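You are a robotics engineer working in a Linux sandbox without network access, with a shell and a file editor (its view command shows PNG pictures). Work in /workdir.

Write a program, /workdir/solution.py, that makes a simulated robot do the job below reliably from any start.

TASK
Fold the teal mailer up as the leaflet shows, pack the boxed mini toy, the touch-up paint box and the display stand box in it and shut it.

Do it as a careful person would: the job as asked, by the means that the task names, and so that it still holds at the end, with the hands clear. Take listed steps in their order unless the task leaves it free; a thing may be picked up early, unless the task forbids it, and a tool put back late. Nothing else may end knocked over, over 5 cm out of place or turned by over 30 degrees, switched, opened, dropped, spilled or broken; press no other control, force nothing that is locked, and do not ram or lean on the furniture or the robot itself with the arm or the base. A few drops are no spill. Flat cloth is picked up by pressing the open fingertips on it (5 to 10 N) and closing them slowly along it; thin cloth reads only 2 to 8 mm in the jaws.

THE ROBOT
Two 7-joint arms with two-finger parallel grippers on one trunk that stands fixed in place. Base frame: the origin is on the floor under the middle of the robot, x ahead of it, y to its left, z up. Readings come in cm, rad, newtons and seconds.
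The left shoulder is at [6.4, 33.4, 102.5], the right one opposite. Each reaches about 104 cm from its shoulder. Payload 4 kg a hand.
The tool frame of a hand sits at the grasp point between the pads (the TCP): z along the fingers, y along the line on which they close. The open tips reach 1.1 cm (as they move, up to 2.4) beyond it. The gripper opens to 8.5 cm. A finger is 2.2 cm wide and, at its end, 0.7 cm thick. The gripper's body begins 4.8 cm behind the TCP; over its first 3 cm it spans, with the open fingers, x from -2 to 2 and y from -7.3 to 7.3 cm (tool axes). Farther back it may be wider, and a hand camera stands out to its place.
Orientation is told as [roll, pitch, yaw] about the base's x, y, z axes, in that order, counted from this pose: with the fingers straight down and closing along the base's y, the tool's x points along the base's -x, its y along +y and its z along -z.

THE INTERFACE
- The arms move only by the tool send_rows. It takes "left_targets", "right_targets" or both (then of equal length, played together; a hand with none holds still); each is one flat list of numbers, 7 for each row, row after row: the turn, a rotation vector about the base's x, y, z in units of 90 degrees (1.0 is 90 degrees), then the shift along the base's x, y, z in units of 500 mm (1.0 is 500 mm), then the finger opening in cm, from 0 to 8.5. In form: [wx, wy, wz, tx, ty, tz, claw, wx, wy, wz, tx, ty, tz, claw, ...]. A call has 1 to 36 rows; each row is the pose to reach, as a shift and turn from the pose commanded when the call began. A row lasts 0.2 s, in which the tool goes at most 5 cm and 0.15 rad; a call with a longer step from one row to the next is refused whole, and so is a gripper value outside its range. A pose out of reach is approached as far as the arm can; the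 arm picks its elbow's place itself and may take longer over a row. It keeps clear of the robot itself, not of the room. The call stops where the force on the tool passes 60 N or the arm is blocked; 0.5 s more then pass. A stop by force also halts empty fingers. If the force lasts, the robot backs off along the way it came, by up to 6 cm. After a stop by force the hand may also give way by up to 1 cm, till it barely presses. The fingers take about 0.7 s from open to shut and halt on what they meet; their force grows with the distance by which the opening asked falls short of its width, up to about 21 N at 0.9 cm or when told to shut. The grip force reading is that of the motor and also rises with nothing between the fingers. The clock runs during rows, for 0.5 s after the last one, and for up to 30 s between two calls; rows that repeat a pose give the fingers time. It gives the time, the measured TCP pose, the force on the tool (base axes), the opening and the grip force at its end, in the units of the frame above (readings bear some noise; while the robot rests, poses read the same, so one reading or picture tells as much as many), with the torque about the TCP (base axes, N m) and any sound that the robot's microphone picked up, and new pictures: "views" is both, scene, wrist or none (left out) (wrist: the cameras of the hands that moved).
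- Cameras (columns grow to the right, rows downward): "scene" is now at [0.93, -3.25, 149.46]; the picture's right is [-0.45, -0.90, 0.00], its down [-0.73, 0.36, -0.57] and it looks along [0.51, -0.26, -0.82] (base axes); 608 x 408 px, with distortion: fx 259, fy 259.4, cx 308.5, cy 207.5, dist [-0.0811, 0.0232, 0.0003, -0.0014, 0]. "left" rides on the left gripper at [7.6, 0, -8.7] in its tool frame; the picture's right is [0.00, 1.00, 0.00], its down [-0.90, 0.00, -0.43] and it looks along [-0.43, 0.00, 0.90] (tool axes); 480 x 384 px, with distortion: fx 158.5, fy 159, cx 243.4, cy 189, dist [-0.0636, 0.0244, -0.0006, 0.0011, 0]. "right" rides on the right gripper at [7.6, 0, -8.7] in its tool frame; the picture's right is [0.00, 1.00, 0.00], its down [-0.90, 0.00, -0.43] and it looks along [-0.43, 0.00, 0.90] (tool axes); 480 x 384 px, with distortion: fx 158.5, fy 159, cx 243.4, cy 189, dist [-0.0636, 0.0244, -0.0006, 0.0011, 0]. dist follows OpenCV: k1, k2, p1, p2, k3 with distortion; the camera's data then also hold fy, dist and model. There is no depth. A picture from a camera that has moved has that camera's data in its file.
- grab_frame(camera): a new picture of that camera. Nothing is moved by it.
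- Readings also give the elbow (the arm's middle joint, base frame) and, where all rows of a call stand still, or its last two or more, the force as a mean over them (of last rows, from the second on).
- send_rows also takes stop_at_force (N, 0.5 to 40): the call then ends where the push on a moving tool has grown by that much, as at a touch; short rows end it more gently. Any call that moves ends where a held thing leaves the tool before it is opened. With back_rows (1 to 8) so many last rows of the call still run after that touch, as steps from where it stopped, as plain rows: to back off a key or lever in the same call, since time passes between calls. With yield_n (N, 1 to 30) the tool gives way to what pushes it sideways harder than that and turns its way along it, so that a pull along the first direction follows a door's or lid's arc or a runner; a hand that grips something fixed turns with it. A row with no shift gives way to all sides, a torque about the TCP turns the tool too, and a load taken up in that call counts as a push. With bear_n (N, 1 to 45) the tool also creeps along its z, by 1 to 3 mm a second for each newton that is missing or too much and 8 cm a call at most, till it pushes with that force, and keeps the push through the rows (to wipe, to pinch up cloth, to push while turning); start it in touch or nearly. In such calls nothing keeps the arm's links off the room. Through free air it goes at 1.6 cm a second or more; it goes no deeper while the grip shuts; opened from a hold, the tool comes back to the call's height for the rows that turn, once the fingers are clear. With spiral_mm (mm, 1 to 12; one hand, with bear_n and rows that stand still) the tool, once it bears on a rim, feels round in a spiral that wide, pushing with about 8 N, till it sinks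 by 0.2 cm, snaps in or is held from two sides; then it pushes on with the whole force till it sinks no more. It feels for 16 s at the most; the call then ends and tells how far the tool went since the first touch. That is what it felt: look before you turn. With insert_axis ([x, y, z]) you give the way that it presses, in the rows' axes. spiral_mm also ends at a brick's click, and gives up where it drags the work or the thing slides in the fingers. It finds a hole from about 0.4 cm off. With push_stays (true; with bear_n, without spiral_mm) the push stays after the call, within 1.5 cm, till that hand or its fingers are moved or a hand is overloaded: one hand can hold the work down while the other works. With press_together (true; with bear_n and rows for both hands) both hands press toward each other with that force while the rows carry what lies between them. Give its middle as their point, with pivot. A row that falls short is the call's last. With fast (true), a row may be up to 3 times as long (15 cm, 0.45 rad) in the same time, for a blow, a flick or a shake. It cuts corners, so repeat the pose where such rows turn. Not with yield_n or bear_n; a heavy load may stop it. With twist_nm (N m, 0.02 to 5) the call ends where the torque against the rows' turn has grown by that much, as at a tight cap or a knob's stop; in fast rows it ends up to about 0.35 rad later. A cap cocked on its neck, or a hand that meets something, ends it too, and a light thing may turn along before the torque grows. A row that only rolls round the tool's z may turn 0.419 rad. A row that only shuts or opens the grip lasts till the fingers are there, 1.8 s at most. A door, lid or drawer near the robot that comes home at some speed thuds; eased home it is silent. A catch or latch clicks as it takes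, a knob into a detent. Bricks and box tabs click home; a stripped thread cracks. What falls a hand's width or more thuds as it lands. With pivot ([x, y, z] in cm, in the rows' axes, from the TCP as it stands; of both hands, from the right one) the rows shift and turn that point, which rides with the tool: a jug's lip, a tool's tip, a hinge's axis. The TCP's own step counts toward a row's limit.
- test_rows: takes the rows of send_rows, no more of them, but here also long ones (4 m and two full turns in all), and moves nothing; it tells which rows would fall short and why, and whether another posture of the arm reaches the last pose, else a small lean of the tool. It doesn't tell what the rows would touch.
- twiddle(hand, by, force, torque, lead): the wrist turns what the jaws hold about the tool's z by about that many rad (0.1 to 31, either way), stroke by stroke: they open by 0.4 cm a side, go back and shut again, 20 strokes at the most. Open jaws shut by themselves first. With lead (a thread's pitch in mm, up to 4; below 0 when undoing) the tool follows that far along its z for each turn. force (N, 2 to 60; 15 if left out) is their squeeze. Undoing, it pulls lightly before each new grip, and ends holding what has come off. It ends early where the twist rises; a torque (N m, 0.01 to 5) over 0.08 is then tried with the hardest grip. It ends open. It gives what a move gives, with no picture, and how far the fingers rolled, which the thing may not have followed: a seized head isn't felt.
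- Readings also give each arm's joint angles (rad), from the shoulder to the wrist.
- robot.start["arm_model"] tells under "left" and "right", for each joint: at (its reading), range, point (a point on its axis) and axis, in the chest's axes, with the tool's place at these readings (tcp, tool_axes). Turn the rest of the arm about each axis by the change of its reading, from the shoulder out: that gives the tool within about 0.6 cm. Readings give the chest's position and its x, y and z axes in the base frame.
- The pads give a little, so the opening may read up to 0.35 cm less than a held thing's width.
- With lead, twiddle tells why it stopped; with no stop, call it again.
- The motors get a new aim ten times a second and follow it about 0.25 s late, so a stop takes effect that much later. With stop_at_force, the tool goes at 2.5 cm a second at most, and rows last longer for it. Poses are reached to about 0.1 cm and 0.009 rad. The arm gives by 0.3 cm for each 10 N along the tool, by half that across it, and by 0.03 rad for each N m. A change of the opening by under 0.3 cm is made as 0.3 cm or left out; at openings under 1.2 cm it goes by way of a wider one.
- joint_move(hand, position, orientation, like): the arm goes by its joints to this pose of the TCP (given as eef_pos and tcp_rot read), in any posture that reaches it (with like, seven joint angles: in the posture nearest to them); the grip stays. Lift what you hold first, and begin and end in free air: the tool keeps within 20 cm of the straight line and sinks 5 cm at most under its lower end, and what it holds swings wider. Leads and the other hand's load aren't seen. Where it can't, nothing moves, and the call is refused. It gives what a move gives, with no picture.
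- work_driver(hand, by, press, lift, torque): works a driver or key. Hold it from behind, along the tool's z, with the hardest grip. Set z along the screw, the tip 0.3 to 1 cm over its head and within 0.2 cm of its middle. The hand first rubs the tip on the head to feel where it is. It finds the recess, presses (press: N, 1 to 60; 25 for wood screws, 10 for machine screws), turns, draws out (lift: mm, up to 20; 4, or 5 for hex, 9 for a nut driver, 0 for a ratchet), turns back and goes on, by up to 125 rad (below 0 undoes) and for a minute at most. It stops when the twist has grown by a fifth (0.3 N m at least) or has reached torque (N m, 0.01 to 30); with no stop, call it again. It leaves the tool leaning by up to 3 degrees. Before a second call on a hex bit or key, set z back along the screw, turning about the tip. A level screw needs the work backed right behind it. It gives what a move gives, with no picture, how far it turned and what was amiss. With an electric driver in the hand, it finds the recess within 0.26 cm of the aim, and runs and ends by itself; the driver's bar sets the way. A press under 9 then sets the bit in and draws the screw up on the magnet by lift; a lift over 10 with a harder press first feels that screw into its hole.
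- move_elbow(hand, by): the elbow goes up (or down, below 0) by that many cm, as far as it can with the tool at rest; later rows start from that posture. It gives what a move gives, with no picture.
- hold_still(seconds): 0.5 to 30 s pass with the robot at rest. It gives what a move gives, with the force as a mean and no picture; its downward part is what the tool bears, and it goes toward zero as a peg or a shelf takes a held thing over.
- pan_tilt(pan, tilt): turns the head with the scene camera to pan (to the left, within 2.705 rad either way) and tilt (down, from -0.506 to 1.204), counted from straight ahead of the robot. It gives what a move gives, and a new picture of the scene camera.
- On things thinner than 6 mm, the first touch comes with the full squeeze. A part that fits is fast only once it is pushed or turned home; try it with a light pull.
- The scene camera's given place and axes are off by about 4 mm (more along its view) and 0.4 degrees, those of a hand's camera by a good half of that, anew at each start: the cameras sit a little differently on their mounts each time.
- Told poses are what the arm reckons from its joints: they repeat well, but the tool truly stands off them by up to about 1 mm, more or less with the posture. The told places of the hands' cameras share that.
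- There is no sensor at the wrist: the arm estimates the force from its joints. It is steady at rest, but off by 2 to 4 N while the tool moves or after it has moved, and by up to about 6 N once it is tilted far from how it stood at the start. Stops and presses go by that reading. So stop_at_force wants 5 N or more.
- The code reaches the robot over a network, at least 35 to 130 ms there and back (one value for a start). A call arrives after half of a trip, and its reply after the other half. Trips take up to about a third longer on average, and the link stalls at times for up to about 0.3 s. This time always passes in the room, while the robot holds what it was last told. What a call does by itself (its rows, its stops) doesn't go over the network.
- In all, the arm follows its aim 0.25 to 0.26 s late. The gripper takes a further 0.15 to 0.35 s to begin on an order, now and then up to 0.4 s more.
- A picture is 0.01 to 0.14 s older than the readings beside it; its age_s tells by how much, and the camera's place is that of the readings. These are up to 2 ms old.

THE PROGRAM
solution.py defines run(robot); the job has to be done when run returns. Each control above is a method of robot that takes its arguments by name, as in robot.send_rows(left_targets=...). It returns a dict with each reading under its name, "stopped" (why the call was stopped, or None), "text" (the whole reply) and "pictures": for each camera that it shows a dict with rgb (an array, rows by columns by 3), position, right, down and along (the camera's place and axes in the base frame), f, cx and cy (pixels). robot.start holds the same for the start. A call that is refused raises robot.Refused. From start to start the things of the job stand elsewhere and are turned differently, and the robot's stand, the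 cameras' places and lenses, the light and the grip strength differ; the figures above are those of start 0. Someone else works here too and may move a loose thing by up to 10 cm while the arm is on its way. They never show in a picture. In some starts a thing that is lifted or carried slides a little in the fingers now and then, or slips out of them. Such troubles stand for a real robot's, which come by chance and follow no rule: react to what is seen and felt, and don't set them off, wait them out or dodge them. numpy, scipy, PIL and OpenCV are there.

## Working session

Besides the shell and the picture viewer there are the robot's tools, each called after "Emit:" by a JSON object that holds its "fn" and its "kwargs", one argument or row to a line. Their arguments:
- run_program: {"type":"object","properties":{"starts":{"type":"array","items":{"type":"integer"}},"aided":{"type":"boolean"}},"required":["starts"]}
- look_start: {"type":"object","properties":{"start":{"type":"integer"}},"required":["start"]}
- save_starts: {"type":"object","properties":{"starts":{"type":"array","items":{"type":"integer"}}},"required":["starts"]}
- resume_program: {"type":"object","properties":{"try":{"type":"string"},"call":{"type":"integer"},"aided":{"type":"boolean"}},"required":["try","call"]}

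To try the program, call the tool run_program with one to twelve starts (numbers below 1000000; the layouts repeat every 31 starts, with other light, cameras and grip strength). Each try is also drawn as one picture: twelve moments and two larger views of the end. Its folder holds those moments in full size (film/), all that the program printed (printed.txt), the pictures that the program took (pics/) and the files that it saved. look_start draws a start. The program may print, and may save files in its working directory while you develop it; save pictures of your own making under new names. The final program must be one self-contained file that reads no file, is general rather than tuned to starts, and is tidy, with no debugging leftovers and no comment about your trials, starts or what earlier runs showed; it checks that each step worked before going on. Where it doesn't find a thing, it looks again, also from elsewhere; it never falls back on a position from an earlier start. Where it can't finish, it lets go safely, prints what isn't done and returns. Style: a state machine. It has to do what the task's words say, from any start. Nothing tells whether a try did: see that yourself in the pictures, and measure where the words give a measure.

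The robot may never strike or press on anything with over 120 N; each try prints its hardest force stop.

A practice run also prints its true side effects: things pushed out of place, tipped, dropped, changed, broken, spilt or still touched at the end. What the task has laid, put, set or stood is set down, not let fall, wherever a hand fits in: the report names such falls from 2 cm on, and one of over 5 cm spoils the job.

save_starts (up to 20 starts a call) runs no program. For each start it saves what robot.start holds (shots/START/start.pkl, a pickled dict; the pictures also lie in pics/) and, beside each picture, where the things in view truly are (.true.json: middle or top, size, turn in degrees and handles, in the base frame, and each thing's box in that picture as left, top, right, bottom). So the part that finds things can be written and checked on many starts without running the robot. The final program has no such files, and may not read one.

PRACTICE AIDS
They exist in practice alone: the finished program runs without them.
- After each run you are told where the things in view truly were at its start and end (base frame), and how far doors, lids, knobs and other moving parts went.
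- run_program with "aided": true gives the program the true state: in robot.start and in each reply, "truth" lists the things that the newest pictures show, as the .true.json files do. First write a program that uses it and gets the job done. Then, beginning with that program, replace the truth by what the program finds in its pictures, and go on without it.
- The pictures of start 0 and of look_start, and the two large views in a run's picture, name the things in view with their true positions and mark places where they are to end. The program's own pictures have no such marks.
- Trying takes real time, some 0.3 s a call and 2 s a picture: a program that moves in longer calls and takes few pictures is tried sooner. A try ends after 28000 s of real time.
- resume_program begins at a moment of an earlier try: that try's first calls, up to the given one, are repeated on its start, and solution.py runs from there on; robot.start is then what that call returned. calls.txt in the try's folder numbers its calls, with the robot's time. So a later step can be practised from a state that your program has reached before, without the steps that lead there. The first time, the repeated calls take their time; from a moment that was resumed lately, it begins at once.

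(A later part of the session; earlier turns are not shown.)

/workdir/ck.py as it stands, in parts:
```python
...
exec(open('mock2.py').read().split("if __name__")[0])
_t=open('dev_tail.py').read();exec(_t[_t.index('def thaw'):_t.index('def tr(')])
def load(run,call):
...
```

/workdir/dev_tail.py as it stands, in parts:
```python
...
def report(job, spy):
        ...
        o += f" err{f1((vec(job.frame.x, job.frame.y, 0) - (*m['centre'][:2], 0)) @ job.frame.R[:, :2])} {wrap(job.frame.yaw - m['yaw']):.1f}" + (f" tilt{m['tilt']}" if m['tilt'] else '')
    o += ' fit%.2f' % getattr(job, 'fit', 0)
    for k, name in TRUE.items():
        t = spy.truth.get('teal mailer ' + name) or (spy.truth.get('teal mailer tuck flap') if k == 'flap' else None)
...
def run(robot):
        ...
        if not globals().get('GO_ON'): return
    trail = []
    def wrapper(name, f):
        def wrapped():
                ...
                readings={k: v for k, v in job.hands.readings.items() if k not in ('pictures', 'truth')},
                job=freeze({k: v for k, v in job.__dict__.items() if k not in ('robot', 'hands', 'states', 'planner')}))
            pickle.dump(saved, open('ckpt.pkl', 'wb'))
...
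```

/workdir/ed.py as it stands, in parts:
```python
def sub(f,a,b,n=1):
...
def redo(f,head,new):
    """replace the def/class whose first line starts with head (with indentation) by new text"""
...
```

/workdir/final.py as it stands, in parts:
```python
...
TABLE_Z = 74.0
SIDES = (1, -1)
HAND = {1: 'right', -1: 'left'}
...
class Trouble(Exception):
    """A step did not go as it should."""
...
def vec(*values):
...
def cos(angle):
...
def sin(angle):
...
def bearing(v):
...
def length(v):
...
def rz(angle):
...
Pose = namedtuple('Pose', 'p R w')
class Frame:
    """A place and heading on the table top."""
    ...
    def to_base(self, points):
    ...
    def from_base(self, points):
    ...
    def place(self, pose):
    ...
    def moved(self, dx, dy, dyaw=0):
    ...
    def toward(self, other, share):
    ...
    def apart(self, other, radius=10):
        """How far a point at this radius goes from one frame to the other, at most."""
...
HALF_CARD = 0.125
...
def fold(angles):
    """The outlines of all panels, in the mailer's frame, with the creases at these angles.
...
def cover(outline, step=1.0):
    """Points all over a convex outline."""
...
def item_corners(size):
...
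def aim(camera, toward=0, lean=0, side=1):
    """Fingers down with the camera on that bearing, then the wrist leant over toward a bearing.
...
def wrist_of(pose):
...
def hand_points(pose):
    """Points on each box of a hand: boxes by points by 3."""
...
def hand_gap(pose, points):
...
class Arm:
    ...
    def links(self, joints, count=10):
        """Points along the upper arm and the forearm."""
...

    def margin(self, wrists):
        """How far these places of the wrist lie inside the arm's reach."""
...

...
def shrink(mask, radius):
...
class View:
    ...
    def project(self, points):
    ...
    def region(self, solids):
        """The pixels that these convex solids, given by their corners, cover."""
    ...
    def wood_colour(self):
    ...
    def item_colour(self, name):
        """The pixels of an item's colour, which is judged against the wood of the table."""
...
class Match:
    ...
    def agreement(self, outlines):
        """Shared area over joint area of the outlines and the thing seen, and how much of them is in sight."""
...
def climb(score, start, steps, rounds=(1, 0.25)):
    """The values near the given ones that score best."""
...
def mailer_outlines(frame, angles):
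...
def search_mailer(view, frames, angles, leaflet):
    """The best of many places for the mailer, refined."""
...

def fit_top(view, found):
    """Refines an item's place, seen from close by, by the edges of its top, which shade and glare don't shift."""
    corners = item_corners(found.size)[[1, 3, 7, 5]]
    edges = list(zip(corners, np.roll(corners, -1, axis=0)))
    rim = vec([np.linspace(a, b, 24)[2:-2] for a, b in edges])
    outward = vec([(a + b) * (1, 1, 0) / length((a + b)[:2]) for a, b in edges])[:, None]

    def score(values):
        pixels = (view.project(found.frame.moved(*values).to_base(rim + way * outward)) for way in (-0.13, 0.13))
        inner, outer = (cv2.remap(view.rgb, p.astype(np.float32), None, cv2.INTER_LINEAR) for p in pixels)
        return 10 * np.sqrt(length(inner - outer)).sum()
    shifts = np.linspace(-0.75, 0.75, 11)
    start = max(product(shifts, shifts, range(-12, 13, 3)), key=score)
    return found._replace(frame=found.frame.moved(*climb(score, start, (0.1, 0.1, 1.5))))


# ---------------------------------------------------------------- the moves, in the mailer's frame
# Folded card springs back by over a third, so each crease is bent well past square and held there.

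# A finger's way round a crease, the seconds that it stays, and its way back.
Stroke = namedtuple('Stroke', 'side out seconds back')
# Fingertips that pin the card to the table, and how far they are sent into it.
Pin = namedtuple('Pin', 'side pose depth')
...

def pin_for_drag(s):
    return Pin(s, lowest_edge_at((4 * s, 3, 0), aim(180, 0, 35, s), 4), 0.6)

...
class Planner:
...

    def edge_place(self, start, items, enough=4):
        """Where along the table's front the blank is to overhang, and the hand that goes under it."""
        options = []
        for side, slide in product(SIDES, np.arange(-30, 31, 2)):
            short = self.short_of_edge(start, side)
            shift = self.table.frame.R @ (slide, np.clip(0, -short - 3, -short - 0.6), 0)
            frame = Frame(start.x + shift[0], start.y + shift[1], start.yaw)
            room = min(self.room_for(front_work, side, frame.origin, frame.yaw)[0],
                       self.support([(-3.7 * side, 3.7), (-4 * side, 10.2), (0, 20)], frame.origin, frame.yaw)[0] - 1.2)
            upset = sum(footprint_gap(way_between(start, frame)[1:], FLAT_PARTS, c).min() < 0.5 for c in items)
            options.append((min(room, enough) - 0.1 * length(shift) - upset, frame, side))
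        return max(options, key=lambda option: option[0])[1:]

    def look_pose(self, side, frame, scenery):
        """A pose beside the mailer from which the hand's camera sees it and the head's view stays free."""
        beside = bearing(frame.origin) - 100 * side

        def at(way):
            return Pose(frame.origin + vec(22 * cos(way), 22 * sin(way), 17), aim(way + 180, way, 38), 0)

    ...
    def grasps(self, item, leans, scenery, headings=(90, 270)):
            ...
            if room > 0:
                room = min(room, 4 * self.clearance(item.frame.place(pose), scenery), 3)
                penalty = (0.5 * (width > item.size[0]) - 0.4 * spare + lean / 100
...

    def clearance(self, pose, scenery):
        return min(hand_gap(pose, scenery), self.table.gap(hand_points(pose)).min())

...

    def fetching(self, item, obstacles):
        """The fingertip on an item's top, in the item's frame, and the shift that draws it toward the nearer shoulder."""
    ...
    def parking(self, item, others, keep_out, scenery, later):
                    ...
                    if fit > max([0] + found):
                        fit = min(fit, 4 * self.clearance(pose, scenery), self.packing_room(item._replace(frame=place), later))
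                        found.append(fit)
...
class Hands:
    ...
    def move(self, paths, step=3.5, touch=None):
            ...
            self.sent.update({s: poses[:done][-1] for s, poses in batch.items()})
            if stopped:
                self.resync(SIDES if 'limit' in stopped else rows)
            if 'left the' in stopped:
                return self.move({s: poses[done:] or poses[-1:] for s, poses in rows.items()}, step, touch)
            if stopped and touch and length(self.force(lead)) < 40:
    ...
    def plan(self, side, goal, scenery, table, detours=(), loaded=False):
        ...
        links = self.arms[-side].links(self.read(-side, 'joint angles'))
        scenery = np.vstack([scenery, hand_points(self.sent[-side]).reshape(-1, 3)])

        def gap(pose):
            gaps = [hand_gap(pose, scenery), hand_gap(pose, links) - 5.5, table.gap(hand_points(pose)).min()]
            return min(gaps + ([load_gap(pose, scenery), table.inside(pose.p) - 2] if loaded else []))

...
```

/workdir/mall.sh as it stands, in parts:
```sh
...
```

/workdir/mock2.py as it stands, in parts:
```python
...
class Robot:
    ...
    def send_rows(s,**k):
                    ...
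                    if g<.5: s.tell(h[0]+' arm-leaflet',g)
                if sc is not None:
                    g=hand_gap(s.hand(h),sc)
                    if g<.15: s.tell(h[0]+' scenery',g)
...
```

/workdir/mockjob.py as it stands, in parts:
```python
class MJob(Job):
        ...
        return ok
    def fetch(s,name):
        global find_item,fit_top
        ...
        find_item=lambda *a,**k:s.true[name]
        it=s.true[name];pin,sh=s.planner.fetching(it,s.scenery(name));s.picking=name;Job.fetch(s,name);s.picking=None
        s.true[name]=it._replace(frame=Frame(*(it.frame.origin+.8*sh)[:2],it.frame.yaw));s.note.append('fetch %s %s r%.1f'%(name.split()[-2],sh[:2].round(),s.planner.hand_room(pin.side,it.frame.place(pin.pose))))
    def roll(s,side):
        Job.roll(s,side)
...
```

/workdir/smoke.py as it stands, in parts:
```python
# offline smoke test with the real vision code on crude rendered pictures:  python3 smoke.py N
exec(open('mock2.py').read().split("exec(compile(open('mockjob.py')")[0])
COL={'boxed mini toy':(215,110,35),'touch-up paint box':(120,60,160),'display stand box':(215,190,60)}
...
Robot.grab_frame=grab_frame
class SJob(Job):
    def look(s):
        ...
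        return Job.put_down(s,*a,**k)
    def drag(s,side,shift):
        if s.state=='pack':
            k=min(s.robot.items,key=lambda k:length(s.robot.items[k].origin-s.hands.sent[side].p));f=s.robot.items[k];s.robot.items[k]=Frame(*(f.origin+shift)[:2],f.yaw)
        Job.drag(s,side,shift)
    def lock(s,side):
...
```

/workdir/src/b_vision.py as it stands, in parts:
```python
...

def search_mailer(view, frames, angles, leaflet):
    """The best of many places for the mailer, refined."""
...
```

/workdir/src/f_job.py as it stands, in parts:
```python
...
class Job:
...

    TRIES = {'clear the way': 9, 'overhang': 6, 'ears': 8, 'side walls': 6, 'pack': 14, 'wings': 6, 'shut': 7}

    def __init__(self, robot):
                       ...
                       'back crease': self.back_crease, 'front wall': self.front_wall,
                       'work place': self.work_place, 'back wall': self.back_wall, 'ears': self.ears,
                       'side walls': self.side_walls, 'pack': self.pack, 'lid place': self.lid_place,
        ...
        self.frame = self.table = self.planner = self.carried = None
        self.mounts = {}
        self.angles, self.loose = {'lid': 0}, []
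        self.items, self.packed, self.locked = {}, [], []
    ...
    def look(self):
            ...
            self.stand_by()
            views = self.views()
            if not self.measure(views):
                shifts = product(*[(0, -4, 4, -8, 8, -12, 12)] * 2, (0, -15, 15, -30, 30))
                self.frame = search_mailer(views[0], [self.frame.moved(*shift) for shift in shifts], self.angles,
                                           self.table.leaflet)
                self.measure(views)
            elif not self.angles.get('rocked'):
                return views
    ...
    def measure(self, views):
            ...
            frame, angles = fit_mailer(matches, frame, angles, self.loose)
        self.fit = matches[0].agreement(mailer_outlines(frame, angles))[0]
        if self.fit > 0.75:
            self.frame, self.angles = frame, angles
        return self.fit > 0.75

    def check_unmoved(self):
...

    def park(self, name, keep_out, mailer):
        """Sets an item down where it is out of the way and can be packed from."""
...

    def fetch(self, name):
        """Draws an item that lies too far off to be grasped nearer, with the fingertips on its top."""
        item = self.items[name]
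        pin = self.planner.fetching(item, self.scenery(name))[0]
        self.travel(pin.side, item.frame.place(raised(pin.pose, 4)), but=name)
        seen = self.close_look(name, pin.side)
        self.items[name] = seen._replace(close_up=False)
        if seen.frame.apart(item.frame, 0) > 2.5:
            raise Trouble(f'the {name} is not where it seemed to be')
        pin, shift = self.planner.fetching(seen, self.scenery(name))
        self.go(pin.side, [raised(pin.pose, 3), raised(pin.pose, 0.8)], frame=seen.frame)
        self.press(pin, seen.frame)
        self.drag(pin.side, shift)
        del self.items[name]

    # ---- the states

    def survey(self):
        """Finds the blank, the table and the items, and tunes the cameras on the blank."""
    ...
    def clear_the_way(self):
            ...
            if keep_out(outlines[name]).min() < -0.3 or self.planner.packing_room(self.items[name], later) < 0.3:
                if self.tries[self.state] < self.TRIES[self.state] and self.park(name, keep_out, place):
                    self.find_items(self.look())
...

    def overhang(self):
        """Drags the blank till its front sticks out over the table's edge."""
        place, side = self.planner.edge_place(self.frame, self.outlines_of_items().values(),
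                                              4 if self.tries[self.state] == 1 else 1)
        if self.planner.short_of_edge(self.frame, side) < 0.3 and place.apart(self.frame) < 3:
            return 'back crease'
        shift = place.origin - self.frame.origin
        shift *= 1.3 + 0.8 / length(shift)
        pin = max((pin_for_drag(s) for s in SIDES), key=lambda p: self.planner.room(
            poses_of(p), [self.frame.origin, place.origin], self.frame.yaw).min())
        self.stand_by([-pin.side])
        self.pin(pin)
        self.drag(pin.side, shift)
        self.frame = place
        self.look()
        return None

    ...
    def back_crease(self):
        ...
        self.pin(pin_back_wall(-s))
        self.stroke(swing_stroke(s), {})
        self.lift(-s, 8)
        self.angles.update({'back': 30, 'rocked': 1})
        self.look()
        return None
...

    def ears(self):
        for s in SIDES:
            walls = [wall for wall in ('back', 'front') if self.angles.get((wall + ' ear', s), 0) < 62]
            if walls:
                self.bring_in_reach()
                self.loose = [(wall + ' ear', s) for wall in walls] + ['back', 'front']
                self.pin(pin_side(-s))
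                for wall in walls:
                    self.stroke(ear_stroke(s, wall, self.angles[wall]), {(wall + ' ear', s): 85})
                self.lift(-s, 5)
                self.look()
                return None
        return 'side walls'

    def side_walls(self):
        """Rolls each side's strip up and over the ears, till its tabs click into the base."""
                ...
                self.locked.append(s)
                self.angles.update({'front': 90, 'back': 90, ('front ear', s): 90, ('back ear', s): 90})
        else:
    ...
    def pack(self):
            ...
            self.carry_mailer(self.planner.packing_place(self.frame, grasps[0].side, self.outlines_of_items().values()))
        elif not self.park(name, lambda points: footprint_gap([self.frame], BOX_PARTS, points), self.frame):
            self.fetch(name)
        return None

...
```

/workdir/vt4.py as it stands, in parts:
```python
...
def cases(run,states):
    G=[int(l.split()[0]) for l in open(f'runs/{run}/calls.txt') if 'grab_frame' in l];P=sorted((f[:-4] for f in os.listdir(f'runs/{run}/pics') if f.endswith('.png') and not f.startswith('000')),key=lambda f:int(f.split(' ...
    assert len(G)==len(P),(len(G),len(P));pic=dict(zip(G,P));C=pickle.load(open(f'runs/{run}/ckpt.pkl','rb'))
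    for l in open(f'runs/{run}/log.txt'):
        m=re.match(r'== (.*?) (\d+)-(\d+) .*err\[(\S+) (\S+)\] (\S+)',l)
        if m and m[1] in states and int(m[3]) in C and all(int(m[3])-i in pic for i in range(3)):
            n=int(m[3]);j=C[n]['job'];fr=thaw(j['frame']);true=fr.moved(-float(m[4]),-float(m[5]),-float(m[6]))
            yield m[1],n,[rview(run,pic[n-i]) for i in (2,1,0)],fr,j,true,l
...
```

```bash
cd /workdir && cat > pn.py <<'E'
# python3 pn.py RUN:CALL ... [z= c=] -> v.png  (pictures by call number)
import sys,os
from PIL import Image
def picname(run,n):
    G=[int(l.split()[0]) for l in open(f'runs/{run}/calls.txt') if 'grab_frame' in l];P=sorted((f[:-4] for f in os.listdir(f'runs/{run}/pics') if f.endswith('.png') and not f.startswith('000')),key=lambda f:int(f.split('_')[0]))
    return dict(zip(G[-len(P):],P))[n]
if __name__=='__main__':
    a=[x.split(':') for x in sys.argv[1:] if '=' not in x];o=dict(x.split('=') for x in sys.argv[1:] if '=' in x);z=float(o.get('z',1))
    N=[(r,picname(r,int(n))) for r,n in a];print(N);ims=[Image.open(f'runs/{r}/pics/{n}.png') for r,n in N]
    if 'c' in o: ims=[m.crop(eval(o['c'])) for m in ims]
    ims=[m.resize((int(m.width*z),int(m.height*z)),Image.LANCZOS) for m in ims];n=int(o.get('n',2 if len(ims)==4 else 3));w=max(m.width for m in ims);h=max(m.height for m in ims)
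    out=Image.new('RGB',(w*min(n,len(ims)),h*(-(-len(ims)//n))))
    for i,m in enumerate(ims): out.paste(m,(w*(i%n),h*(i//n)))
    out.save('v.png')
E
python3 pn.py 057_start20:6 057_start20:7 057_start22:246 057_start23:328 057_start23:340 057_start23:279 z=0.8
```

```text
Traceback (most recent call last):
  File "/workdir/pn.py", line 9, in <module>
    N=[(r,picname(r,int(n))) for r,n in a];print(N);ims=[Image.open(f'runs/{r}/pics/{n}.png') for r,n in N]
          ~~~~~~~^^^^^^^^^^
  File "/workdir/pn.py", line 6, in picname
    return dict(zip(G[-len(P):],P))[n]
           ~~~~~~~~~~~~~~~~~~~~~~~~^^^
KeyError: 279
```

View /workdir/v.png

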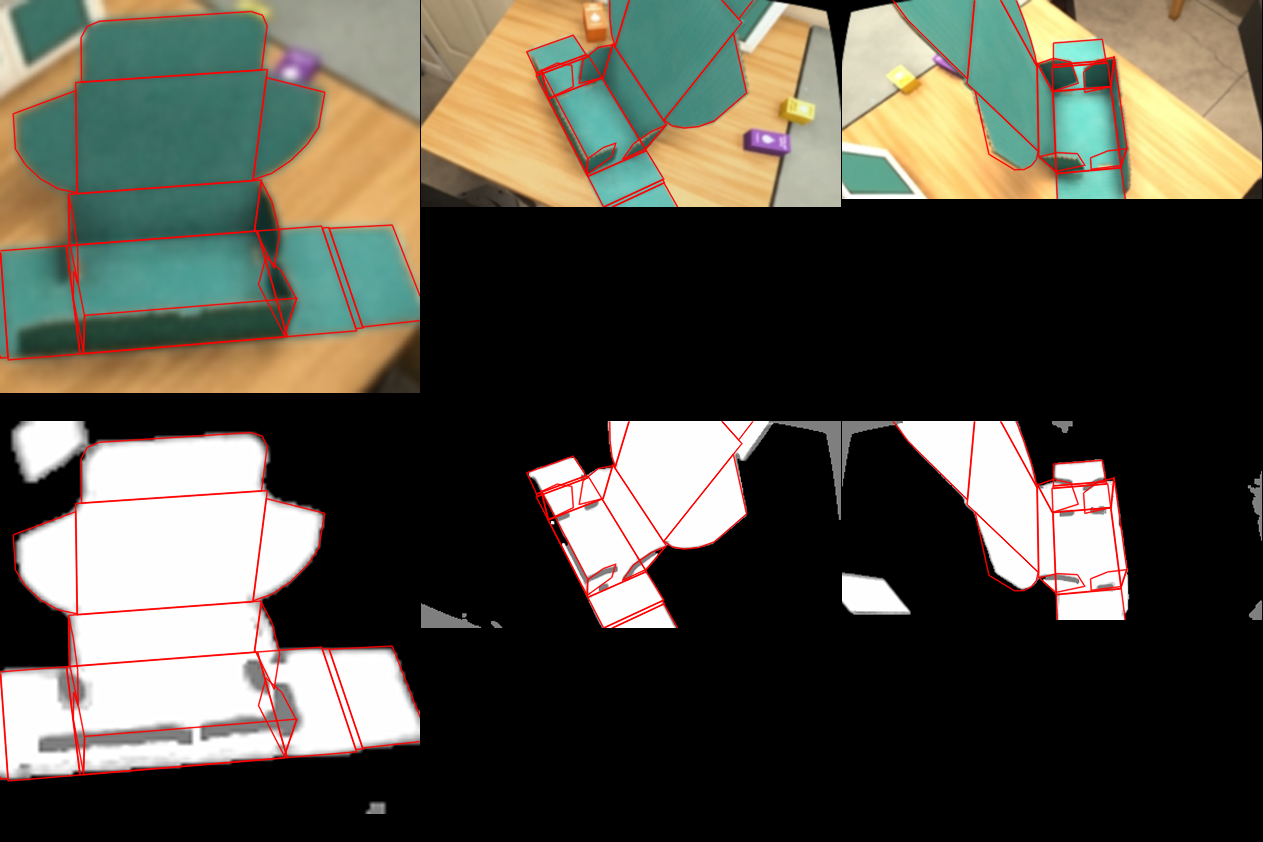

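```bash
cd /workdir && python3 lg.py 057_start22 241 248 all | cut -c1-150; python3 pn.py 057_start20:6 057_start20:7 057_start22:246 057_start23:328 057_start23:340 057_start22:242 z=0.8
```

```text
# runs/057_start22
  245 set_in>pick>travel r25 p[14.4 20.4 5.9] F[1 0 -0] w5.76
!! pack 247 Trouble('the display stand box is gone')
== pack 241-247 t590 M(54.2 -1.6 -67) err[0.1 0.1] 2.0 fit0.98 wR=3/0 wL=1/1 mini[-0.0 0.1]-2 paint[0.7 0.3]2
  248 let_go>grip r6 p[14.4 20.4 6.0] F[1 0 2] w8.28
[('057_start20', '008_scene'), ('057_start20', '009_right'), ('057_start22', '283_right'), ('057_start23', '364_left'), ('057_start23', '376_left'), ('057_start22', '279_scene')]
```

View /workdir/v.png

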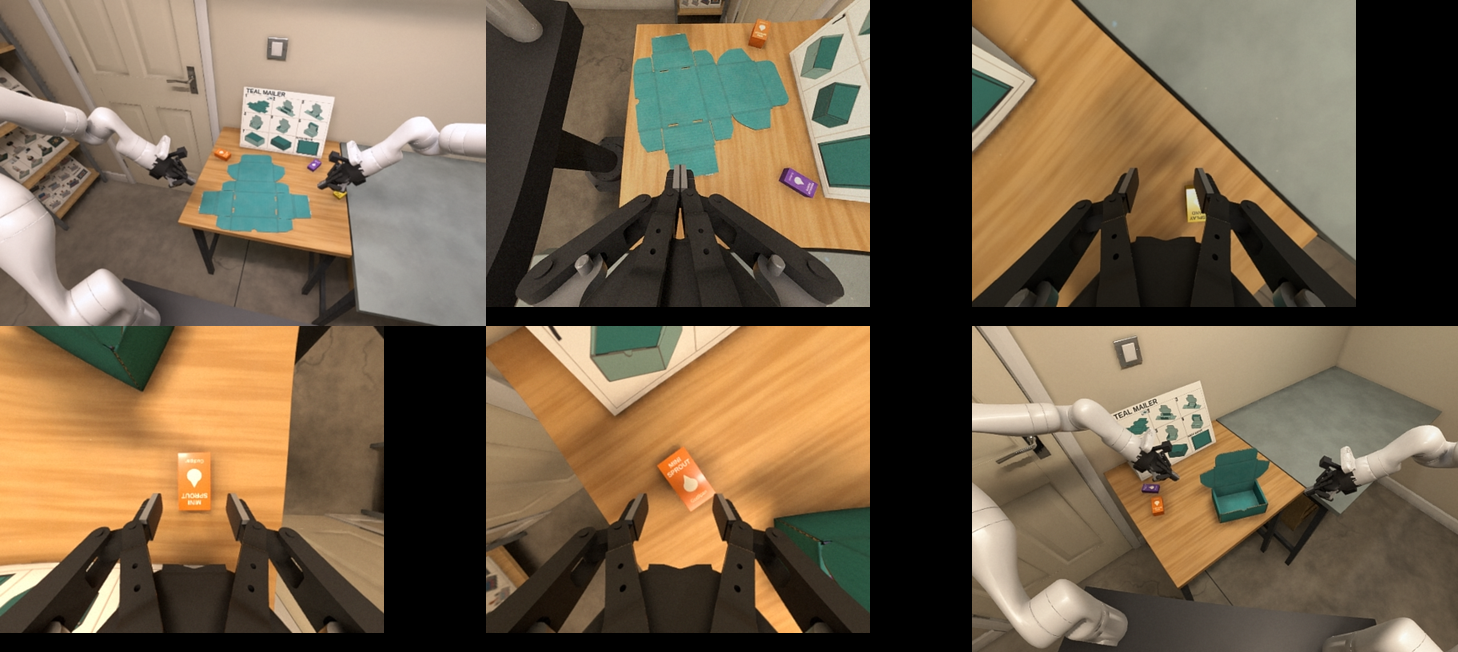

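```bash
cd /workdir && cat vt3.py; cat > t9.py <<'E'
exec(open('rv.py').read())
v=rview('057_start23','364_left',6.4);name='boxed mini toy';print(v.wood_colour())
T=[t for t in json.load(open('runs/057_start23/pics/364_left.true.json'))['things'] if t['name']==name][0] if glob.glob('runs/057_start23/pics/364_left.true.json') else None;print(T)
c=vec(57.9,12.9,74)
P=list(item_patches(v,name,lambda p:length(p-c)<16,1.3));print([p.sum() for p in P])
f=find_item(v,name,lambda p:length(p-c)<16);print(f.frame.origin,f.frame.yaw,f[1:]);f=fit_top(v,f);print(f.frame.origin,f.frame.yaw)
ims=[v.rgb.astype(np.uint8)]+[np.dstack([m*255]*3).astype(np.uint8) for m in [v.item_colour(name)]+P[:4]]
cv2.imwrite('v.png',cv2.resize(np.hstack([i[130:260,180:310] for i in ims]),None,fx=2,fy=2)[...,::-1])
for r,cc in ((165,235),(185,230),(222,235),(200,210),(200,275)): print(v.hue[r,cc],v.saturation[r,cc],v.value[r,cc])
E
python3 t9.py
```

```text
# all recorded close-ups: python3 vt3.py RUNGLOB...
from rv import *
import sys,os,re
def pics(d):
    calls=[int(l.split()[0]) for l in open(d+'/calls.txt') if 'grab_frame' in l];P=sorted(p for p in os.listdir(d+'/pics') if p.endswith('.png') and not p.startswith('000'))
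    return dict(zip(calls[::-1],[p[:-4] for p in P][::-1]))
if __name__=='__main__':
  Q=[];E=[];import vt
  for d in sorted(sum((glob.glob('runs/'+g+'*') for g in sys.argv[1:]),[])):
    P=pics(d)
    for l in open(d+'/log.txt'):
        m=re.match(r'  (\d+) \S*pick>travel ([lr])\d+ .* w([\d.]+)',l)
        if m and int(m[1])+1 in P:
            p=P[int(m[1])+1];v=rview(d[5:],p,float(m[3]));c=v.position+v.axes[2]*(75-v.position[2])/v.axes[2][2]
            R=[(r.quality,k,r) for k in ITEMS for r in [find_item(v,k,lambda x:length((x-c)[:2])<7)] if r]
            if not R: print(d,p,'NONE');continue
            q,k,r=max(R,key=lambda x:x[0]*x[2].in_sight);Q.append(q)
            t=vt.start(int(d.split('start')[1]))[1][k];r2=fit_top(v,r)
            if length(r.frame.origin[:2]-t['centre'][:2])<1.2:
                e=[(length(x.frame.origin[:2]-t['centre'][:2]),abs(wrap(2*(x.frame.yaw-t['yaw']))/2)) for x in (r,r2)];E.append(np.ravel(e))
                if e[1][0]>.5 or e[1][1]>2.5: print('  ',d[5:],p,k[:7],np.ravel(e))
            if q<.9 or r.in_sight<.9 or r.size!=ITEMS[k]: print(d[5:],p,k[:7],f'q{q:.2f}/{r.in_sight:.2f}',r.size!=ITEMS[k])
  print(len(Q),np.percentile(Q,(0,10,50)))
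  print(len(E),np.percentile(E,(50,90,100),axis=0))
(np.float32(30.467995), np.float32(0.6115875))
None
[np.int64(1075), np.int64(169), np.int64(38)]
[58.16 14.54 74.  ] 89.35306583270263 ((4.2, 7.5, 2.6), np.float64(0.715625270071731), np.float64(0.9470097472327771), False)
[57.47 13.79 74.  ] 102.37925690222103
32.995926 0.4048869 0.97302604
29.257034 0.66184145 0.9974976
37.15676 0.46047968 0.99440235
29.749681 0.61481017 0.89327556
30.481903 0.64027596 0.8650182
```

View /workdir/v.png

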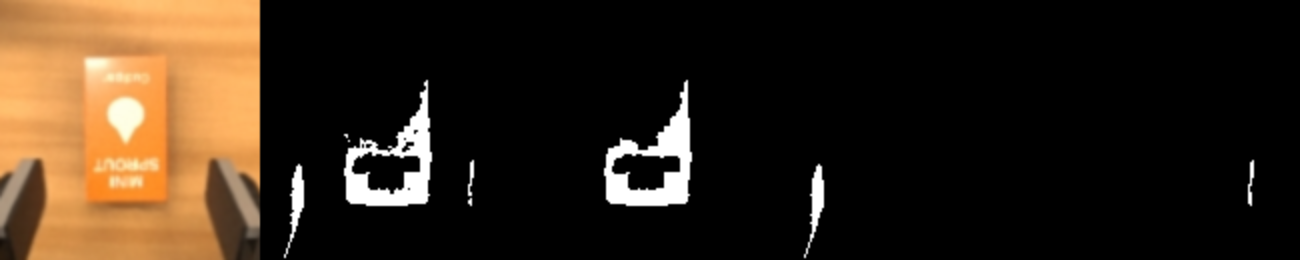

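```bash
cd /workdir && python3 - <<'E'
from ed import *
redo('b','def fit_top(','''def fit_top(view, found):
    """Refines an item's place, seen from close by, by the edges of its top, which shade and glare don't shift.
    The worse its colour has shown it, the wider the search."""
    corners = item_corners(found.size)[[1, 3, 7, 5]]
    edges = list(zip(corners, np.roll(corners, -1, axis=0)))
    rim = np.vstack([np.linspace(a, b, 24)[2:-2] for a, b in edges])
    outward = np.repeat([(a + b) * (1, 1, 0) / length((a + b)[:2]) for a, b in edges], 20, axis=0)

    def contrast(shifts, yaw):
        points = [(rim + way * outward) @ rz(yaw).T + shifts[:, None] for way in (-0.13, 0.13)]
        inner, outer = (cv2.remap(view.rgb, view.project(found.frame.to_base(p)).astype(np.float32), None, cv2.INTER_LINEAR)
                        for p in points)
        return 10 * np.sqrt(length(inner - outer)).sum(axis=1)
    reach, swing = (0.75, 12) if found.quality > 0.85 else (2.1, 54)
    grid = vec(list(product(*[np.arange(-reach, reach + 0.1, 0.15)] * 2, [0])))
    yaws = np.arange(-swing, swing + 1, 3)
    scores = vec([contrast(grid, yaw) for yaw in yaws])
    turned, shifted = np.unravel_index(scores.argmax(), scores.shape)
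    best = climb(lambda values: contrast(vec([(*values[:2], 0)]), values[2])[0],
                 (*grid[shifted, :2], yaws[turned]), (0.1, 0.1, 1.5))
    return found._replace(frame=found.frame.moved(*best))
''')
# a pin that the robot lets go of is taken up again
sub('e',"""            if stopped:
                self.resync(SIDES if 'limit' in stopped else rows)
            if 'left the' in stopped:
                return""","""            resting = {s: [self.sent[s]] * 2 for s in SIDES if s not in rows and HAND[s] + ' hand' in stopped}
            if stopped:
                self.resync(SIDES if 'limit' in stopped else [*rows, *resting])
            if 'left the' in stopped:
                if resting:
                    self.move(resting, 0.6)
                return""")
sub('e',"""        the fingers is passed over, as the callers check their grips; any other stop is trouble.\"\"\"""","""        the fingers is passed over, as the callers check their grips, and a hand that was pressing presses
        again; any other stop is trouble.\"\"\"""")
# forearm
sub('a',"""    def margin(self, wrists):""","""    def forearm_gap(self, pose, points):
        \"\"\"About how far points are from the forearm, with the elbow up.\"\"\"
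        wrist = wrist_of(pose)
        span, (upper, lower) = length(wrist - self.shoulder), length(np.diff(self.points[1::2], axis=0))
        along = (wrist - self.shoulder) / span
        up = vec(0, 0, 1) - along * along[2]
        foot = (span ** 2 + upper ** 2 - lower ** 2) / (2 * span)
        elbow = self.shoulder + foot * along + 0.8 * np.sqrt(max(0, upper ** 2 - foot ** 2)) * up / length(up)
        share = np.clip((points - wrist) @ (elbow - wrist) / length(elbow - wrist) ** 2, 0, 1)
        return length(points - wrist - share[:, None] * (elbow - wrist)).min() - 6

    def margin(self, wrists):""")
sub('d',"""    def clearance(self, pose, scenery):
        return min(hand_gap(pose, scenery), self.table.gap(hand_points(pose)).min())""","""    def clearance(self, side, pose, scenery):
        return min(hand_gap(pose, scenery), self.table.gap(hand_points(pose)).min(),
                   self.arms[side].forearm_gap(pose, scenery) / 4)""")
sub('d',"self.clearance(item.frame.place(pose), scenery)","self.clearance(side, item.frame.place(pose), scenery)")
sub('d',"self.clearance(pose, scenery)","self.clearance(side, pose, scenery)")
sub('e',"""        scenery = np.vstack([scenery, hand_points(self.sent[-side]).reshape(-1, 3)])

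        def gap(pose):
            gaps = [hand_gap(pose, scenery), hand_gap(pose, links) - 5.5, table.gap(hand_points(pose)).min()]""","""        scenery = np.vstack([scenery, hand_points(self.sent[-side]).reshape(-1, 3)])

        def gap(pose):
            gaps = [hand_gap(pose, scenery), hand_gap(pose, links) - 5.5, table.gap(hand_points(pose)).min(),
                    self.arms[side].forearm_gap(pose, scenery)]""")
sub('f',"""        self.stroke(swing_stroke(s), {})
        self.lift(-s, 8)
""","""        self.stroke(swing_stroke(s), {})
        self.lift(s, 13)
        self.lift(-s, 8)
""")
sub('f',"""                shifts = product(*[(0, -4, 4, -8, 8, -12, 12)] * 2, (0, -15, 15, -30, 30))
                self.frame = search_mailer(views[0], [self.frame.moved(*shift) for shift in shifts], self.angles,
                                           self.table.leaflet)
                self.measure(views)
""","""                last, shifts = self.frame, product(*[(0, -4, 4, -8, 8, -12, 12)] * 2, (0, -15, 15, -30, 30))
                self.frame = search_mailer(views[0], [last.moved(*shift) for shift in shifts], self.angles, self.table.leaflet)
                if not self.measure(views):
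                    self.frame = last
""")
sub('f',"""        self.fit = matches[0].agreement(mailer_outlines(frame, angles))[0]
        if self.fit > 0.75:
            self.frame, self.angles = frame, angles
        return self.fit > 0.75
""","""        agrees = matches[0].agreement(mailer_outlines(frame, angles))[0] > 0.75
        if agrees:
            self.frame, self.angles = frame, angles
        return agrees
""")
s=open('dev_tail.py').read();s=s.replace("    o += ' fit%.2f' % getattr(job, 'fit', 0)\n","");open('dev_tail.py','w').write(s)
E
python3 t9.py; OMP_NUM_THREADS=1 python3 vt3.py 049 057 2>&1 | tail -32
```

```text
(np.float32(30.467995), np.float32(0.6115875))
None
[np.int64(1075), np.int64(169), np.int64(38)]
[58.16 14.54 74.  ] 89.35306583270263 ((4.2, 7.5, 2.6), np.float64(0.715625270071731), np.float64(0.9470097472327771), False)
[57.75 13.01 74.  ] 138.22708823842385
32.995926 0.4048869 0.97302604
29.257034 0.66184145 0.9974976
37.15676 0.46047968 0.99440235
29.749681 0.61481017 0.89327556
30.481903 0.64027596 0.8650182
049_start15 341_left boxed m q0.87/1.00 False
049_start16 358_left boxed m q0.99/0.78 False
049_start17 324_left boxed m q0.86/1.00 False
049_start17 336_left boxed m q0.81/1.00 False
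049_start18 363_left boxed m q0.89/1.00 False
049_start6 420_left boxed m q0.88/1.00 False
   049_start9 269_right display [ 0.79 20.81  0.8  21.11]
runs/057_start20 013_right NONE
runs/057_start22 283_right NONE
057_start23 364_left boxed m q0.72/0.95 False
057_start23 388_left boxed m q0.75/1.00 False
97 [0.72 0.93 0.99]
56 [[ 0.17  0.56  0.15  0.28]
 [ 0.27  2.35  0.27  0.72]
 [ 0.79 20.81  0.8  21.11]]
```

```bash
cd /workdir && cat > vt5.py <<'E'
exec(open('vt4.py').read().split("def err")[0].replace(r".*err\[(\S+) (\S+)\] (\S+)","").replace("true=fr.moved(-float(m[4]),-float(m[5]),-float(m[6]))","true=fr"))
def shades(view,frame,angles,s):
    outlines = fold({**angles, ('front ear', s): 0})
    m=[shrink(view.region([frame.to_base(outlines[name])]), 1) for name in (('front ear', s), 'front', ('inner', s))]
    m[0]&=~view.region([frame.to_base(fold({**angles,('front ear',s):85})['front ear',s])])
    return [np.median(view.value[x]) if x.sum() else np.nan for x in m],m[0].sum()
for d in sorted(glob.glob('runs/057*')+glob.glob('runs/049*')):
    o=[]
    for st,n,V,fr,j,true,l in cases(d[5:],['back wall','ears']):
        for s in SIDES:
            (e,w,t),a=shades(V[0],fr,j['angles'],s);o.append(('F' if j['angles'].get(('front ear',s),0)>60 else 'o')+'%.2f'%((e-t)/(w-t)))
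        last='w/t %.2f n%d'%(w/t,a)
    if o: print(d[5:],last,*sorted(o))
E
python3 vt5.py
```

```text
049_start10 w/t 0.40 n90 F-0.02 F0.10 F0.12 o0.13 o0.47 o0.77 o0.94 o0.95
049_start14 w/t 0.37 n59 F0.05 F0.05 F0.43 o0.44 o0.56 o0.63 o0.94 o1.04
049_start15 w/t 0.37 n153 F-0.01 F-0.01 F0.16 o0.81 o0.84 o0.89
049_start16 w/t 0.36 n145 F0.00 F0.00 F0.26 o0.18 o0.55 o0.83 o0.89 o0.93 o0.98 o1.02
049_start17 w/t 0.35 n79 F0.04 F0.06 F0.21 o0.14 o0.48 o0.76 o0.93 o1.01
049_start18 w/t 0.40 n134 F-0.07 F-0.08 F0.16 o0.17 o0.30 o0.88 o0.93 o0.94 o0.97 o1.04
049_start4 w/t 0.36 n72 F0.09 F0.09 F0.35 o0.46 o0.49 o0.69
049_start6 w/t 0.35 n74 F0.07 F0.08 F0.41 o0.21 o0.44 o0.48 o0.87 o0.87 o0.93 o0.96
049_start7 w/t 0.36 n89 F0.08 F0.09 F0.30 o0.41 o0.70 o0.72 o0.95 o1.01
049_start9 w/t 0.36 n95 F0.02 F0.04 F0.23 o0.13 o0.52 o0.57 o0.93 o1.02
057_start0 w/t 0.43 n43 F0.04 F0.05 F0.43 o0.32 o0.62 o1.01
057_start12 w/t 0.74 n10 F0.09 F0.21 F0.97 o0.74 o0.88 o0.89 o0.95 o0.95
057_start13 w/t 0.37 n72 F0.05 F0.08 F0.26 o0.31 o0.80 o0.98
057_start20 w/t 0.34 n77 F0.10 F0.12 F0.15 o0.74 o0.79 o0.82
057_start22 w/t 0.36 n78 F0.05 F0.06 F0.25 o0.26 o0.92 o1.01
057_start23 w/t 0.37 n34 F0.07 F0.07 F0.39 o0.96 o0.99 o1.02 o1.02 o1.06
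057_start24 w/t 0.44 n90 F0.05 F0.07 F0.39 o0.18 o0.47 o0.49 o0.96 o1.03
057_start25 w/t 0.44 n57 F0.06 F0.08 F0.24 o0.15 o0.53 o0.83 o1.00 o1.03
057_start5 w/t 0.45 n27 F0.03 o0.31 o0.55 o0.91
```

```bash
cd /workdir && cat >> src/b_vision.py <<'E'
E
python3 - <<'E'
from ed import *
sub('b',"""def search_mailer(""","""def ear_angles(views, frame, angles, ears):
    \"\"\"An ear over its strip leaves the mailer's outline as it is, but card that stands is darker than card that lies.\"\"\"
    def standing(change):
        return [frame.to_base(outline) for name, outline in fold({**angles, **change}).items() if outline[:, 2].max() > 3]
    matches, flat = [], [frame.to_base(fold(angles)['inner', s]) for s in SIDES]
    for view in views:
        teal = view.teal()
        lying = view.value[view.region(flat) & teal]
        if len(lying) > 50:
            weights = np.clip((0.72 - view.value / np.median(lying)) / 0.15, -1, 1)
            weights = np.where(teal, weights, np.where(view.hidden, 0, -1)).astype(np.float32)
            matches.append(Match(view, weights, np.vstack(standing({}) + flat), 1))
    return {ear: max(range(100, -31, -10), key=lambda a: sum(m.score(standing({ear: a})) for m in matches)) for ear in ears}


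def search_mailer(""")
E
cat > vt5.py <<'E'
exec(open('vt4.py').read().split("def err")[0].replace(r".*err\[(\S+) (\S+)\] (\S+)","").replace("true=fr.moved(-float(m[4]),-float(m[5]),-float(m[6]))","true=fr"))
E_=[(w+' ear',s) for w in('front','back') for s in SIDES]
for d in sorted(glob.glob('runs/057*')+glob.glob('runs/049*')):
    F,O=[],[]
    for st,n,V,fr,j,true,l in cases(d[5:],['back wall','ears']):
        a=ear_angles(V,fr,j['angles'],E_)
        for e in E_: (F if j['angles'].get(e,0)>60 else O).append(a[e])
    if F: print(d[5:],'folded',*F,'| out',*O)
run='057_start5';j=pickle.load(open(f'runs/{run}/ckpt.pkl','rb'))[132]['job'];print(ear_angles([rview(run,n) for n in ['156_scene', '157_right', '158_left']],thaw(j['frame']),j['angles'],E_))
E
python3 vt5.py
```

```text
049_start10 folded 80 80 80 90 80 90 | out 0 -20 -20 0 -10 -10 -30 -30 -10 -30
049_start14 folded 90 90 90 80 90 80 | out -10 10 -10 -20 0 0 -30 -30 0 -30
049_start15 folded 90 80 90 80 80 80 | out -10 -10 -30 -30 -10 -30
049_start16 folded 90 90 90 80 90 80 | out -10 0 -10 -20 -10 -10 -30 -30 -10 0 10 -30 -10 -30
049_start17 folded 90 80 90 80 80 80 | out -20 0 -10 -20 -10 -10 -30 -30 0 -30
049_start18 folded 90 90 90 80 90 80 | out -10 0 -20 -20 -20 -20 -30 -30 -10 -10 10 -30 -10 -30
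049_start4 folded 90 80 90 90 80 80 | out -10 0 -20 -30 0 -30
049_start6 folded 90 90 90 90 90 80 | out -10 0 -10 -20 -10 0 -30 -30 -10 0 10 -30 0 -30
049_start7 folded 90 90 90 80 90 80 | out -10 0 -10 -10 -10 -10 -30 -30 0 -30
049_start9 folded 90 80 90 80 80 80 | out -20 -10 -10 -20 -10 -10 -30 -30 0 -30
057_start0 folded 90 90 90 80 90 80 | out -10 10 -20 -30 0 -30
057_start12 folded 90 90 90 80 90 80 | out 0 10 -10 -20 -10 10 -10 -20 10 -20
057_start13 folded 90 80 90 80 80 80 | out -10 0 -20 -20 0 -30
057_start20 folded 90 80 90 80 80 80 | out -10 0 -30 -30 0 -30
057_start22 folded 90 80 90 80 80 80 | out -10 0 -10 -20 0 -30
057_start23 folded 90 90 80 80 90 80 | out 0 10 -10 -20 0 10 -20 -30 0 -20
057_start24 folded 90 80 90 80 80 80 | out -10 -10 -10 -20 -20 -10 -20 -30 0 -30
057_start25 folded 90 90 90 80 80 80 | out -20 0 0 -20 -10 0 -20 -30 0 -30
057_start5 folded 100 80 | out -10 0 -20 -30 0 -30
{('front ear', 1): 90, ('front ear', -1): 10, ('back ear', 1): 80, ('back ear', -1): 80}
```

```bash
cd /workdir && python3 - <<'E'
from ed import *
sub('b',"def ear_angles(views, frame, angles, ears):","def ear_angles(views, frame, angles):")
sub('b',"""    return {ear: max(range(100, -31, -10), key=lambda a: sum(m.score(standing({ear: a})) for m in matches)) for ear in ears}""",
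"""    return {ear: max(range(100, -31, -10), key=lambda angle: sum(m.score(standing({ear: angle})) for m in matches))
            for ear in product(('front ear', 'back ear'), SIDES)}""")
sub('f',"""            views = self.views()
            if not self.measure(views):
                last,""","""            views = self.seen = self.views()
            if not self.measure(views):
                last,""")
sub('f',"""        self.mounts = {}
        self.angles,""","""        self.mounts, self.seen = {}, []
        self.angles,""")
redo('f','    def ears(','''    def ears(self):
        self.loose = ['back', 'front']
        self.angles.update(ear_angles(self.seen, self.frame, self.angles))
        for s in SIDES:
            walls = [wall for wall in ('back', 'front') if self.angles[wall + ' ear', s] < 62]
            if walls:
                self.bring_in_reach()
                self.pin(pin_side(-s))
                for wall in walls:
                    self.stroke(ear_stroke(s, wall, self.angles[wall]), {(wall + ' ear', s): 85})
                self.lift(-s, 5)
                self.look()
                return None
        return 'side walls'
''')
redo('f','    def drag(','''    def drag(self, side, start, end):
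        """Takes pressing fingertips along from one place of a frame to another, and a little farther, as they slip."""
        pose, beyond = self.hands.sent[side], start.toward(end, 1.3 + 0.8 / start.apart(end))
        held = Pose(start.from_base(pose.p), start.R.T @ pose.R, pose.w)
        self.hands.move({side: [frame.place(held) for frame in way_between(start, beyond)]}, 0.8)
        self.lift(side, pose.p[2] - TABLE_Z + 4)
''')
redo('f','    def overhang(','''    def overhang(self):
        """Drags the blank till its front sticks out over the table's edge."""
        place, side = self.planner.edge_place(self.frame, self.outlines_of_items().values(),
                                              4 if self.tries[self.state] == 1 else 1)
        if self.planner.short_of_edge(self.frame, side) < 0.3 and place.apart(self.frame, 20) < 3:
            return 'back crease'
        turning = abs(place.yaw - self.frame.yaw) > 1
        pin = max((pin_for_drag(s, 8 if turning else 4) for s in SIDES), key=lambda pin: min(
            self.planner.room(poses_of(pin), frame.origin, frame.yaw)[0] for frame in (self.frame, place)))
        self.stand_by([-pin.side])
        self.pin(pin)
        self.drag(pin.side, self.frame, place)
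        self.frame = place
        self.look()
        return None
''')
sub('c',"""def pin_for_drag(s):
    return Pin(s, lowest_edge_at((4 * s, 3, 0), aim(180, 0, 35, s), 4), 0.6)""","""def pin_for_drag(s, width):
    return Pin(s, lowest_edge_at((4 * s, 3, 0), aim(180, 0, 35, s), width), 0.6)""")
redo('d','    def edge_place(','''    def edge_place(self, start, items, enough=4):
        """Where along the table's front the blank is to overhang, and the hand that goes under it.
        The blank is turned only where the arms have no room otherwise."""
        options = []
        for swing in (0, 10, -10, 20, -20, 30, -30):
            turned = start.moved(0, 0, swing)
            for side, slide in product(SIDES, np.arange(-30, 31, 2)):
                short = self.short_of_edge(turned, side)
                shift = self.table.frame.R @ (slide, np.clip(0, -short - 3, -short - 0.6), 0)
                frame = Frame(start.x + shift[0], start.y + shift[1], turned.yaw)
                room = min(self.room_for(front_work, side, frame.origin, frame.yaw)[0],
                           self.support([(-3.7 * side, 3.7), (-4 * side, 10.2), (0, 20)], frame.origin, frame.yaw)[0] - 1.2)
                upset = sum(footprint_gap(way_between(start, frame)[1:], FLAT_PARTS, c).min() < 0.5 for c in items)
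                options.append((min(room, enough) - 0.1 * length(shift) - 0.03 * abs(swing) - upset, room, frame, side))
            _, room, frame, side = max(options, key=lambda option: option[0])
            if room > (0.5 if swing == 0 else 0.7 * enough):
                break
        return frame, side
''')
sub('d',"""        \"\"\"The fingertip on an item's top, in the item's frame, and the shift that draws it toward the nearer shoulder.\"\"\"""","""        \"\"\"Fingertips on an item's top, in its own frame, and a place nearer the shoulder to draw it to; or None.\"\"\"""")
redo('d','    def fetching(','''    def fetching(self, item, scenery):
        """Fingertips on a far item's top, in its own frame, and a place nearer the shoulder to draw it to; or None."""
        side = min(SIDES, key=lambda s: length(item.frame.origin - self.arms[s].shoulder))
        shoulder = item.frame.from_base(self.arms[side].shoulder)
        home, top = bearing(shoulder), (0, 0, item.size[2] - 2 * HALF_CARD)

        def room(pose, frame=item.frame):
            return min(self.hand_room(side, frame.place(pose)), 4 * self.clearance(side, frame.place(pose), scenery), 2)

        def worth(place):
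            points = place.to_base(cover(item_corners(item.size)[[0, 2, 6, 4]], 3))
            free = min(length(points[:, None, :2] - scenery[:, :2]).min() - 1, self.table.inside(points).min(),
                       self.table.gap(points).min(), room(pose, place))
            return 4 * min(free, 1.5) + item.frame.from_base(place.origin) @ (cos(home), sin(home), 0)
        pose = max((lowest_edge_at(top, aim(home + off + 180, home + off, lean))
                    for off in (0, 25, -25) for lean in (30, 42, 55)), key=room)
        place = max((item.frame.moved(far * cos(home + off), far * sin(home + off))
                     for far in (2.5, 5) for off in range(-60, 61, 20)), key=worth)
        return (Pin(side, pose, 0.5), place) if length(shoulder[:2]) > 70 and room(pose) > 0 and worth(place) > 3 else None
''')
redo('f','    def fetch(','''    def fetch(self, name):
        """Draws an item that lies too far off to be grasped nearer, with the fingertips on its top."""
        item = self.items[name]
        fetching = self.planner.fetching(item, self.scenery(name))
        if not fetching:
            return False
        pin, place = fetching
        self.travel(pin.side, item.frame.place(raised(pin.pose, 4)), but=name)
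        seen = self.close_look(name, pin.side)
        if seen.frame.apart(item.frame, 0) > 2:
            raise Trouble(f'the {name} is not where it seemed to be')
        del self.items[name]
        start = Frame(seen.frame.x, seen.frame.y, item.frame.yaw)
        self.go(pin.side, [raised(pin.pose, 3), raised(pin.pose, 0.8)], frame=start)
        self.press(pin, start)
        self.drag(pin.side, start, place)
        return True
''')
sub('f',"""        elif not self.park(name, lambda points: footprint_gap([self.frame], BOX_PARTS, points), self.frame):
            self.fetch(name)
""","""        elif not self.shift_item(name, lambda points: footprint_gap([self.frame], BOX_PARTS, points), self.frame):
            raise Trouble(f'there is no way to take the {name}')
""")
sub('f',"""self.TRIES[self.state] and self.park(name, keep_out, place):""","""self.TRIES[self.state] and self.shift_item(name, keep_out, place):""")
sub('f',"""    def park(self, name, keep_out, mailer):""","""    def shift_item(self, name, keep_out, mailer):
        return self.park(name, keep_out, mailer) or self.fetch(name)

    def park(self, name, keep_out, mailer):""")
sub('f',"'clear the way': 9,","'clear the way': 11,")
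s=open('mockjob.py').read()
a=s.index("        it=s.true[name];pin,sh=");b=s.index("    def roll(")
s=s[:a]+"""        it=s.true[name];f=s.planner.fetching(it,s.scenery(name));s.picking=name;ok=Job.fetch(s,name);s.picking=None
        if ok: s.true[name]=it._replace(frame=f[1]);s.note.append('fetch %s %s'%(name.split()[-2],(f[1].origin-it.frame.origin)[:2].round()))
        elif s.state=='pack': s.tries['pack']=99
        return ok
    def ears(s):
        global ear_angles
        ear_angles=lambda v,f,a:{e:a.get(e,0) for e in product(('front ear','back ear'),SIDES)};return Job.ears(s)
"""+s[b:]
open('mockjob.py','w').write(s)
s=open('mock2.py').read()
s=s.replace("""                if sc is not None:
""","""                if job.frame:
                    if i==0: card=job.card()
                    g=length(s.arm[h].links(q,14)[:,None]-card[card[:,2]>85]).min(initial=99)-5.5
                    if g<.5: s.tell(h[0]+' arm-card',g)
                if sc is not None:
""")
open('mock2.py','w').write(s)
s=open('smoke.py').read()
s=s.replace("def drag(s,side,shift):\n        if s.state=='pack':","def drag(s,side,a,b):\n        shift=b.origin-a.origin\n        if s.state!='overhang':").replace("Job.drag(s,side,shift)","Job.drag(s,side,a,b)\n    def ears(s):\n        global ear_angles\n        real(s.seen,s.frame,s.angles);ear_angles=lambda v,f,a:{e:a.get(e,0) for e in product(('front ear','back ear'),SIDES)};return Job.ears(s)").replace("class SJob","real=ear_angles\nclass SJob")
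open('smoke.py','w').write(s)
s=open('dev_tail.py').read()
s=s.replace("('robot', 'hands', 'states', 'planner')","('robot', 'hands', 'states', 'planner', 'seen')").replace("    trail = []\n","    if memory and job.state == 'ears': job.look()\n    trail = []\n");open('dev_tail.py','w').write(s)
E
sh build.sh; time sh mall.sh $(seq 0 30) | grep -v 'scenery.*hold_front_wall.* -0.0'
```

```text
Still running in the background as job /tmp/bash_jobs.1000/e61cab50390e (pid 12487).
```

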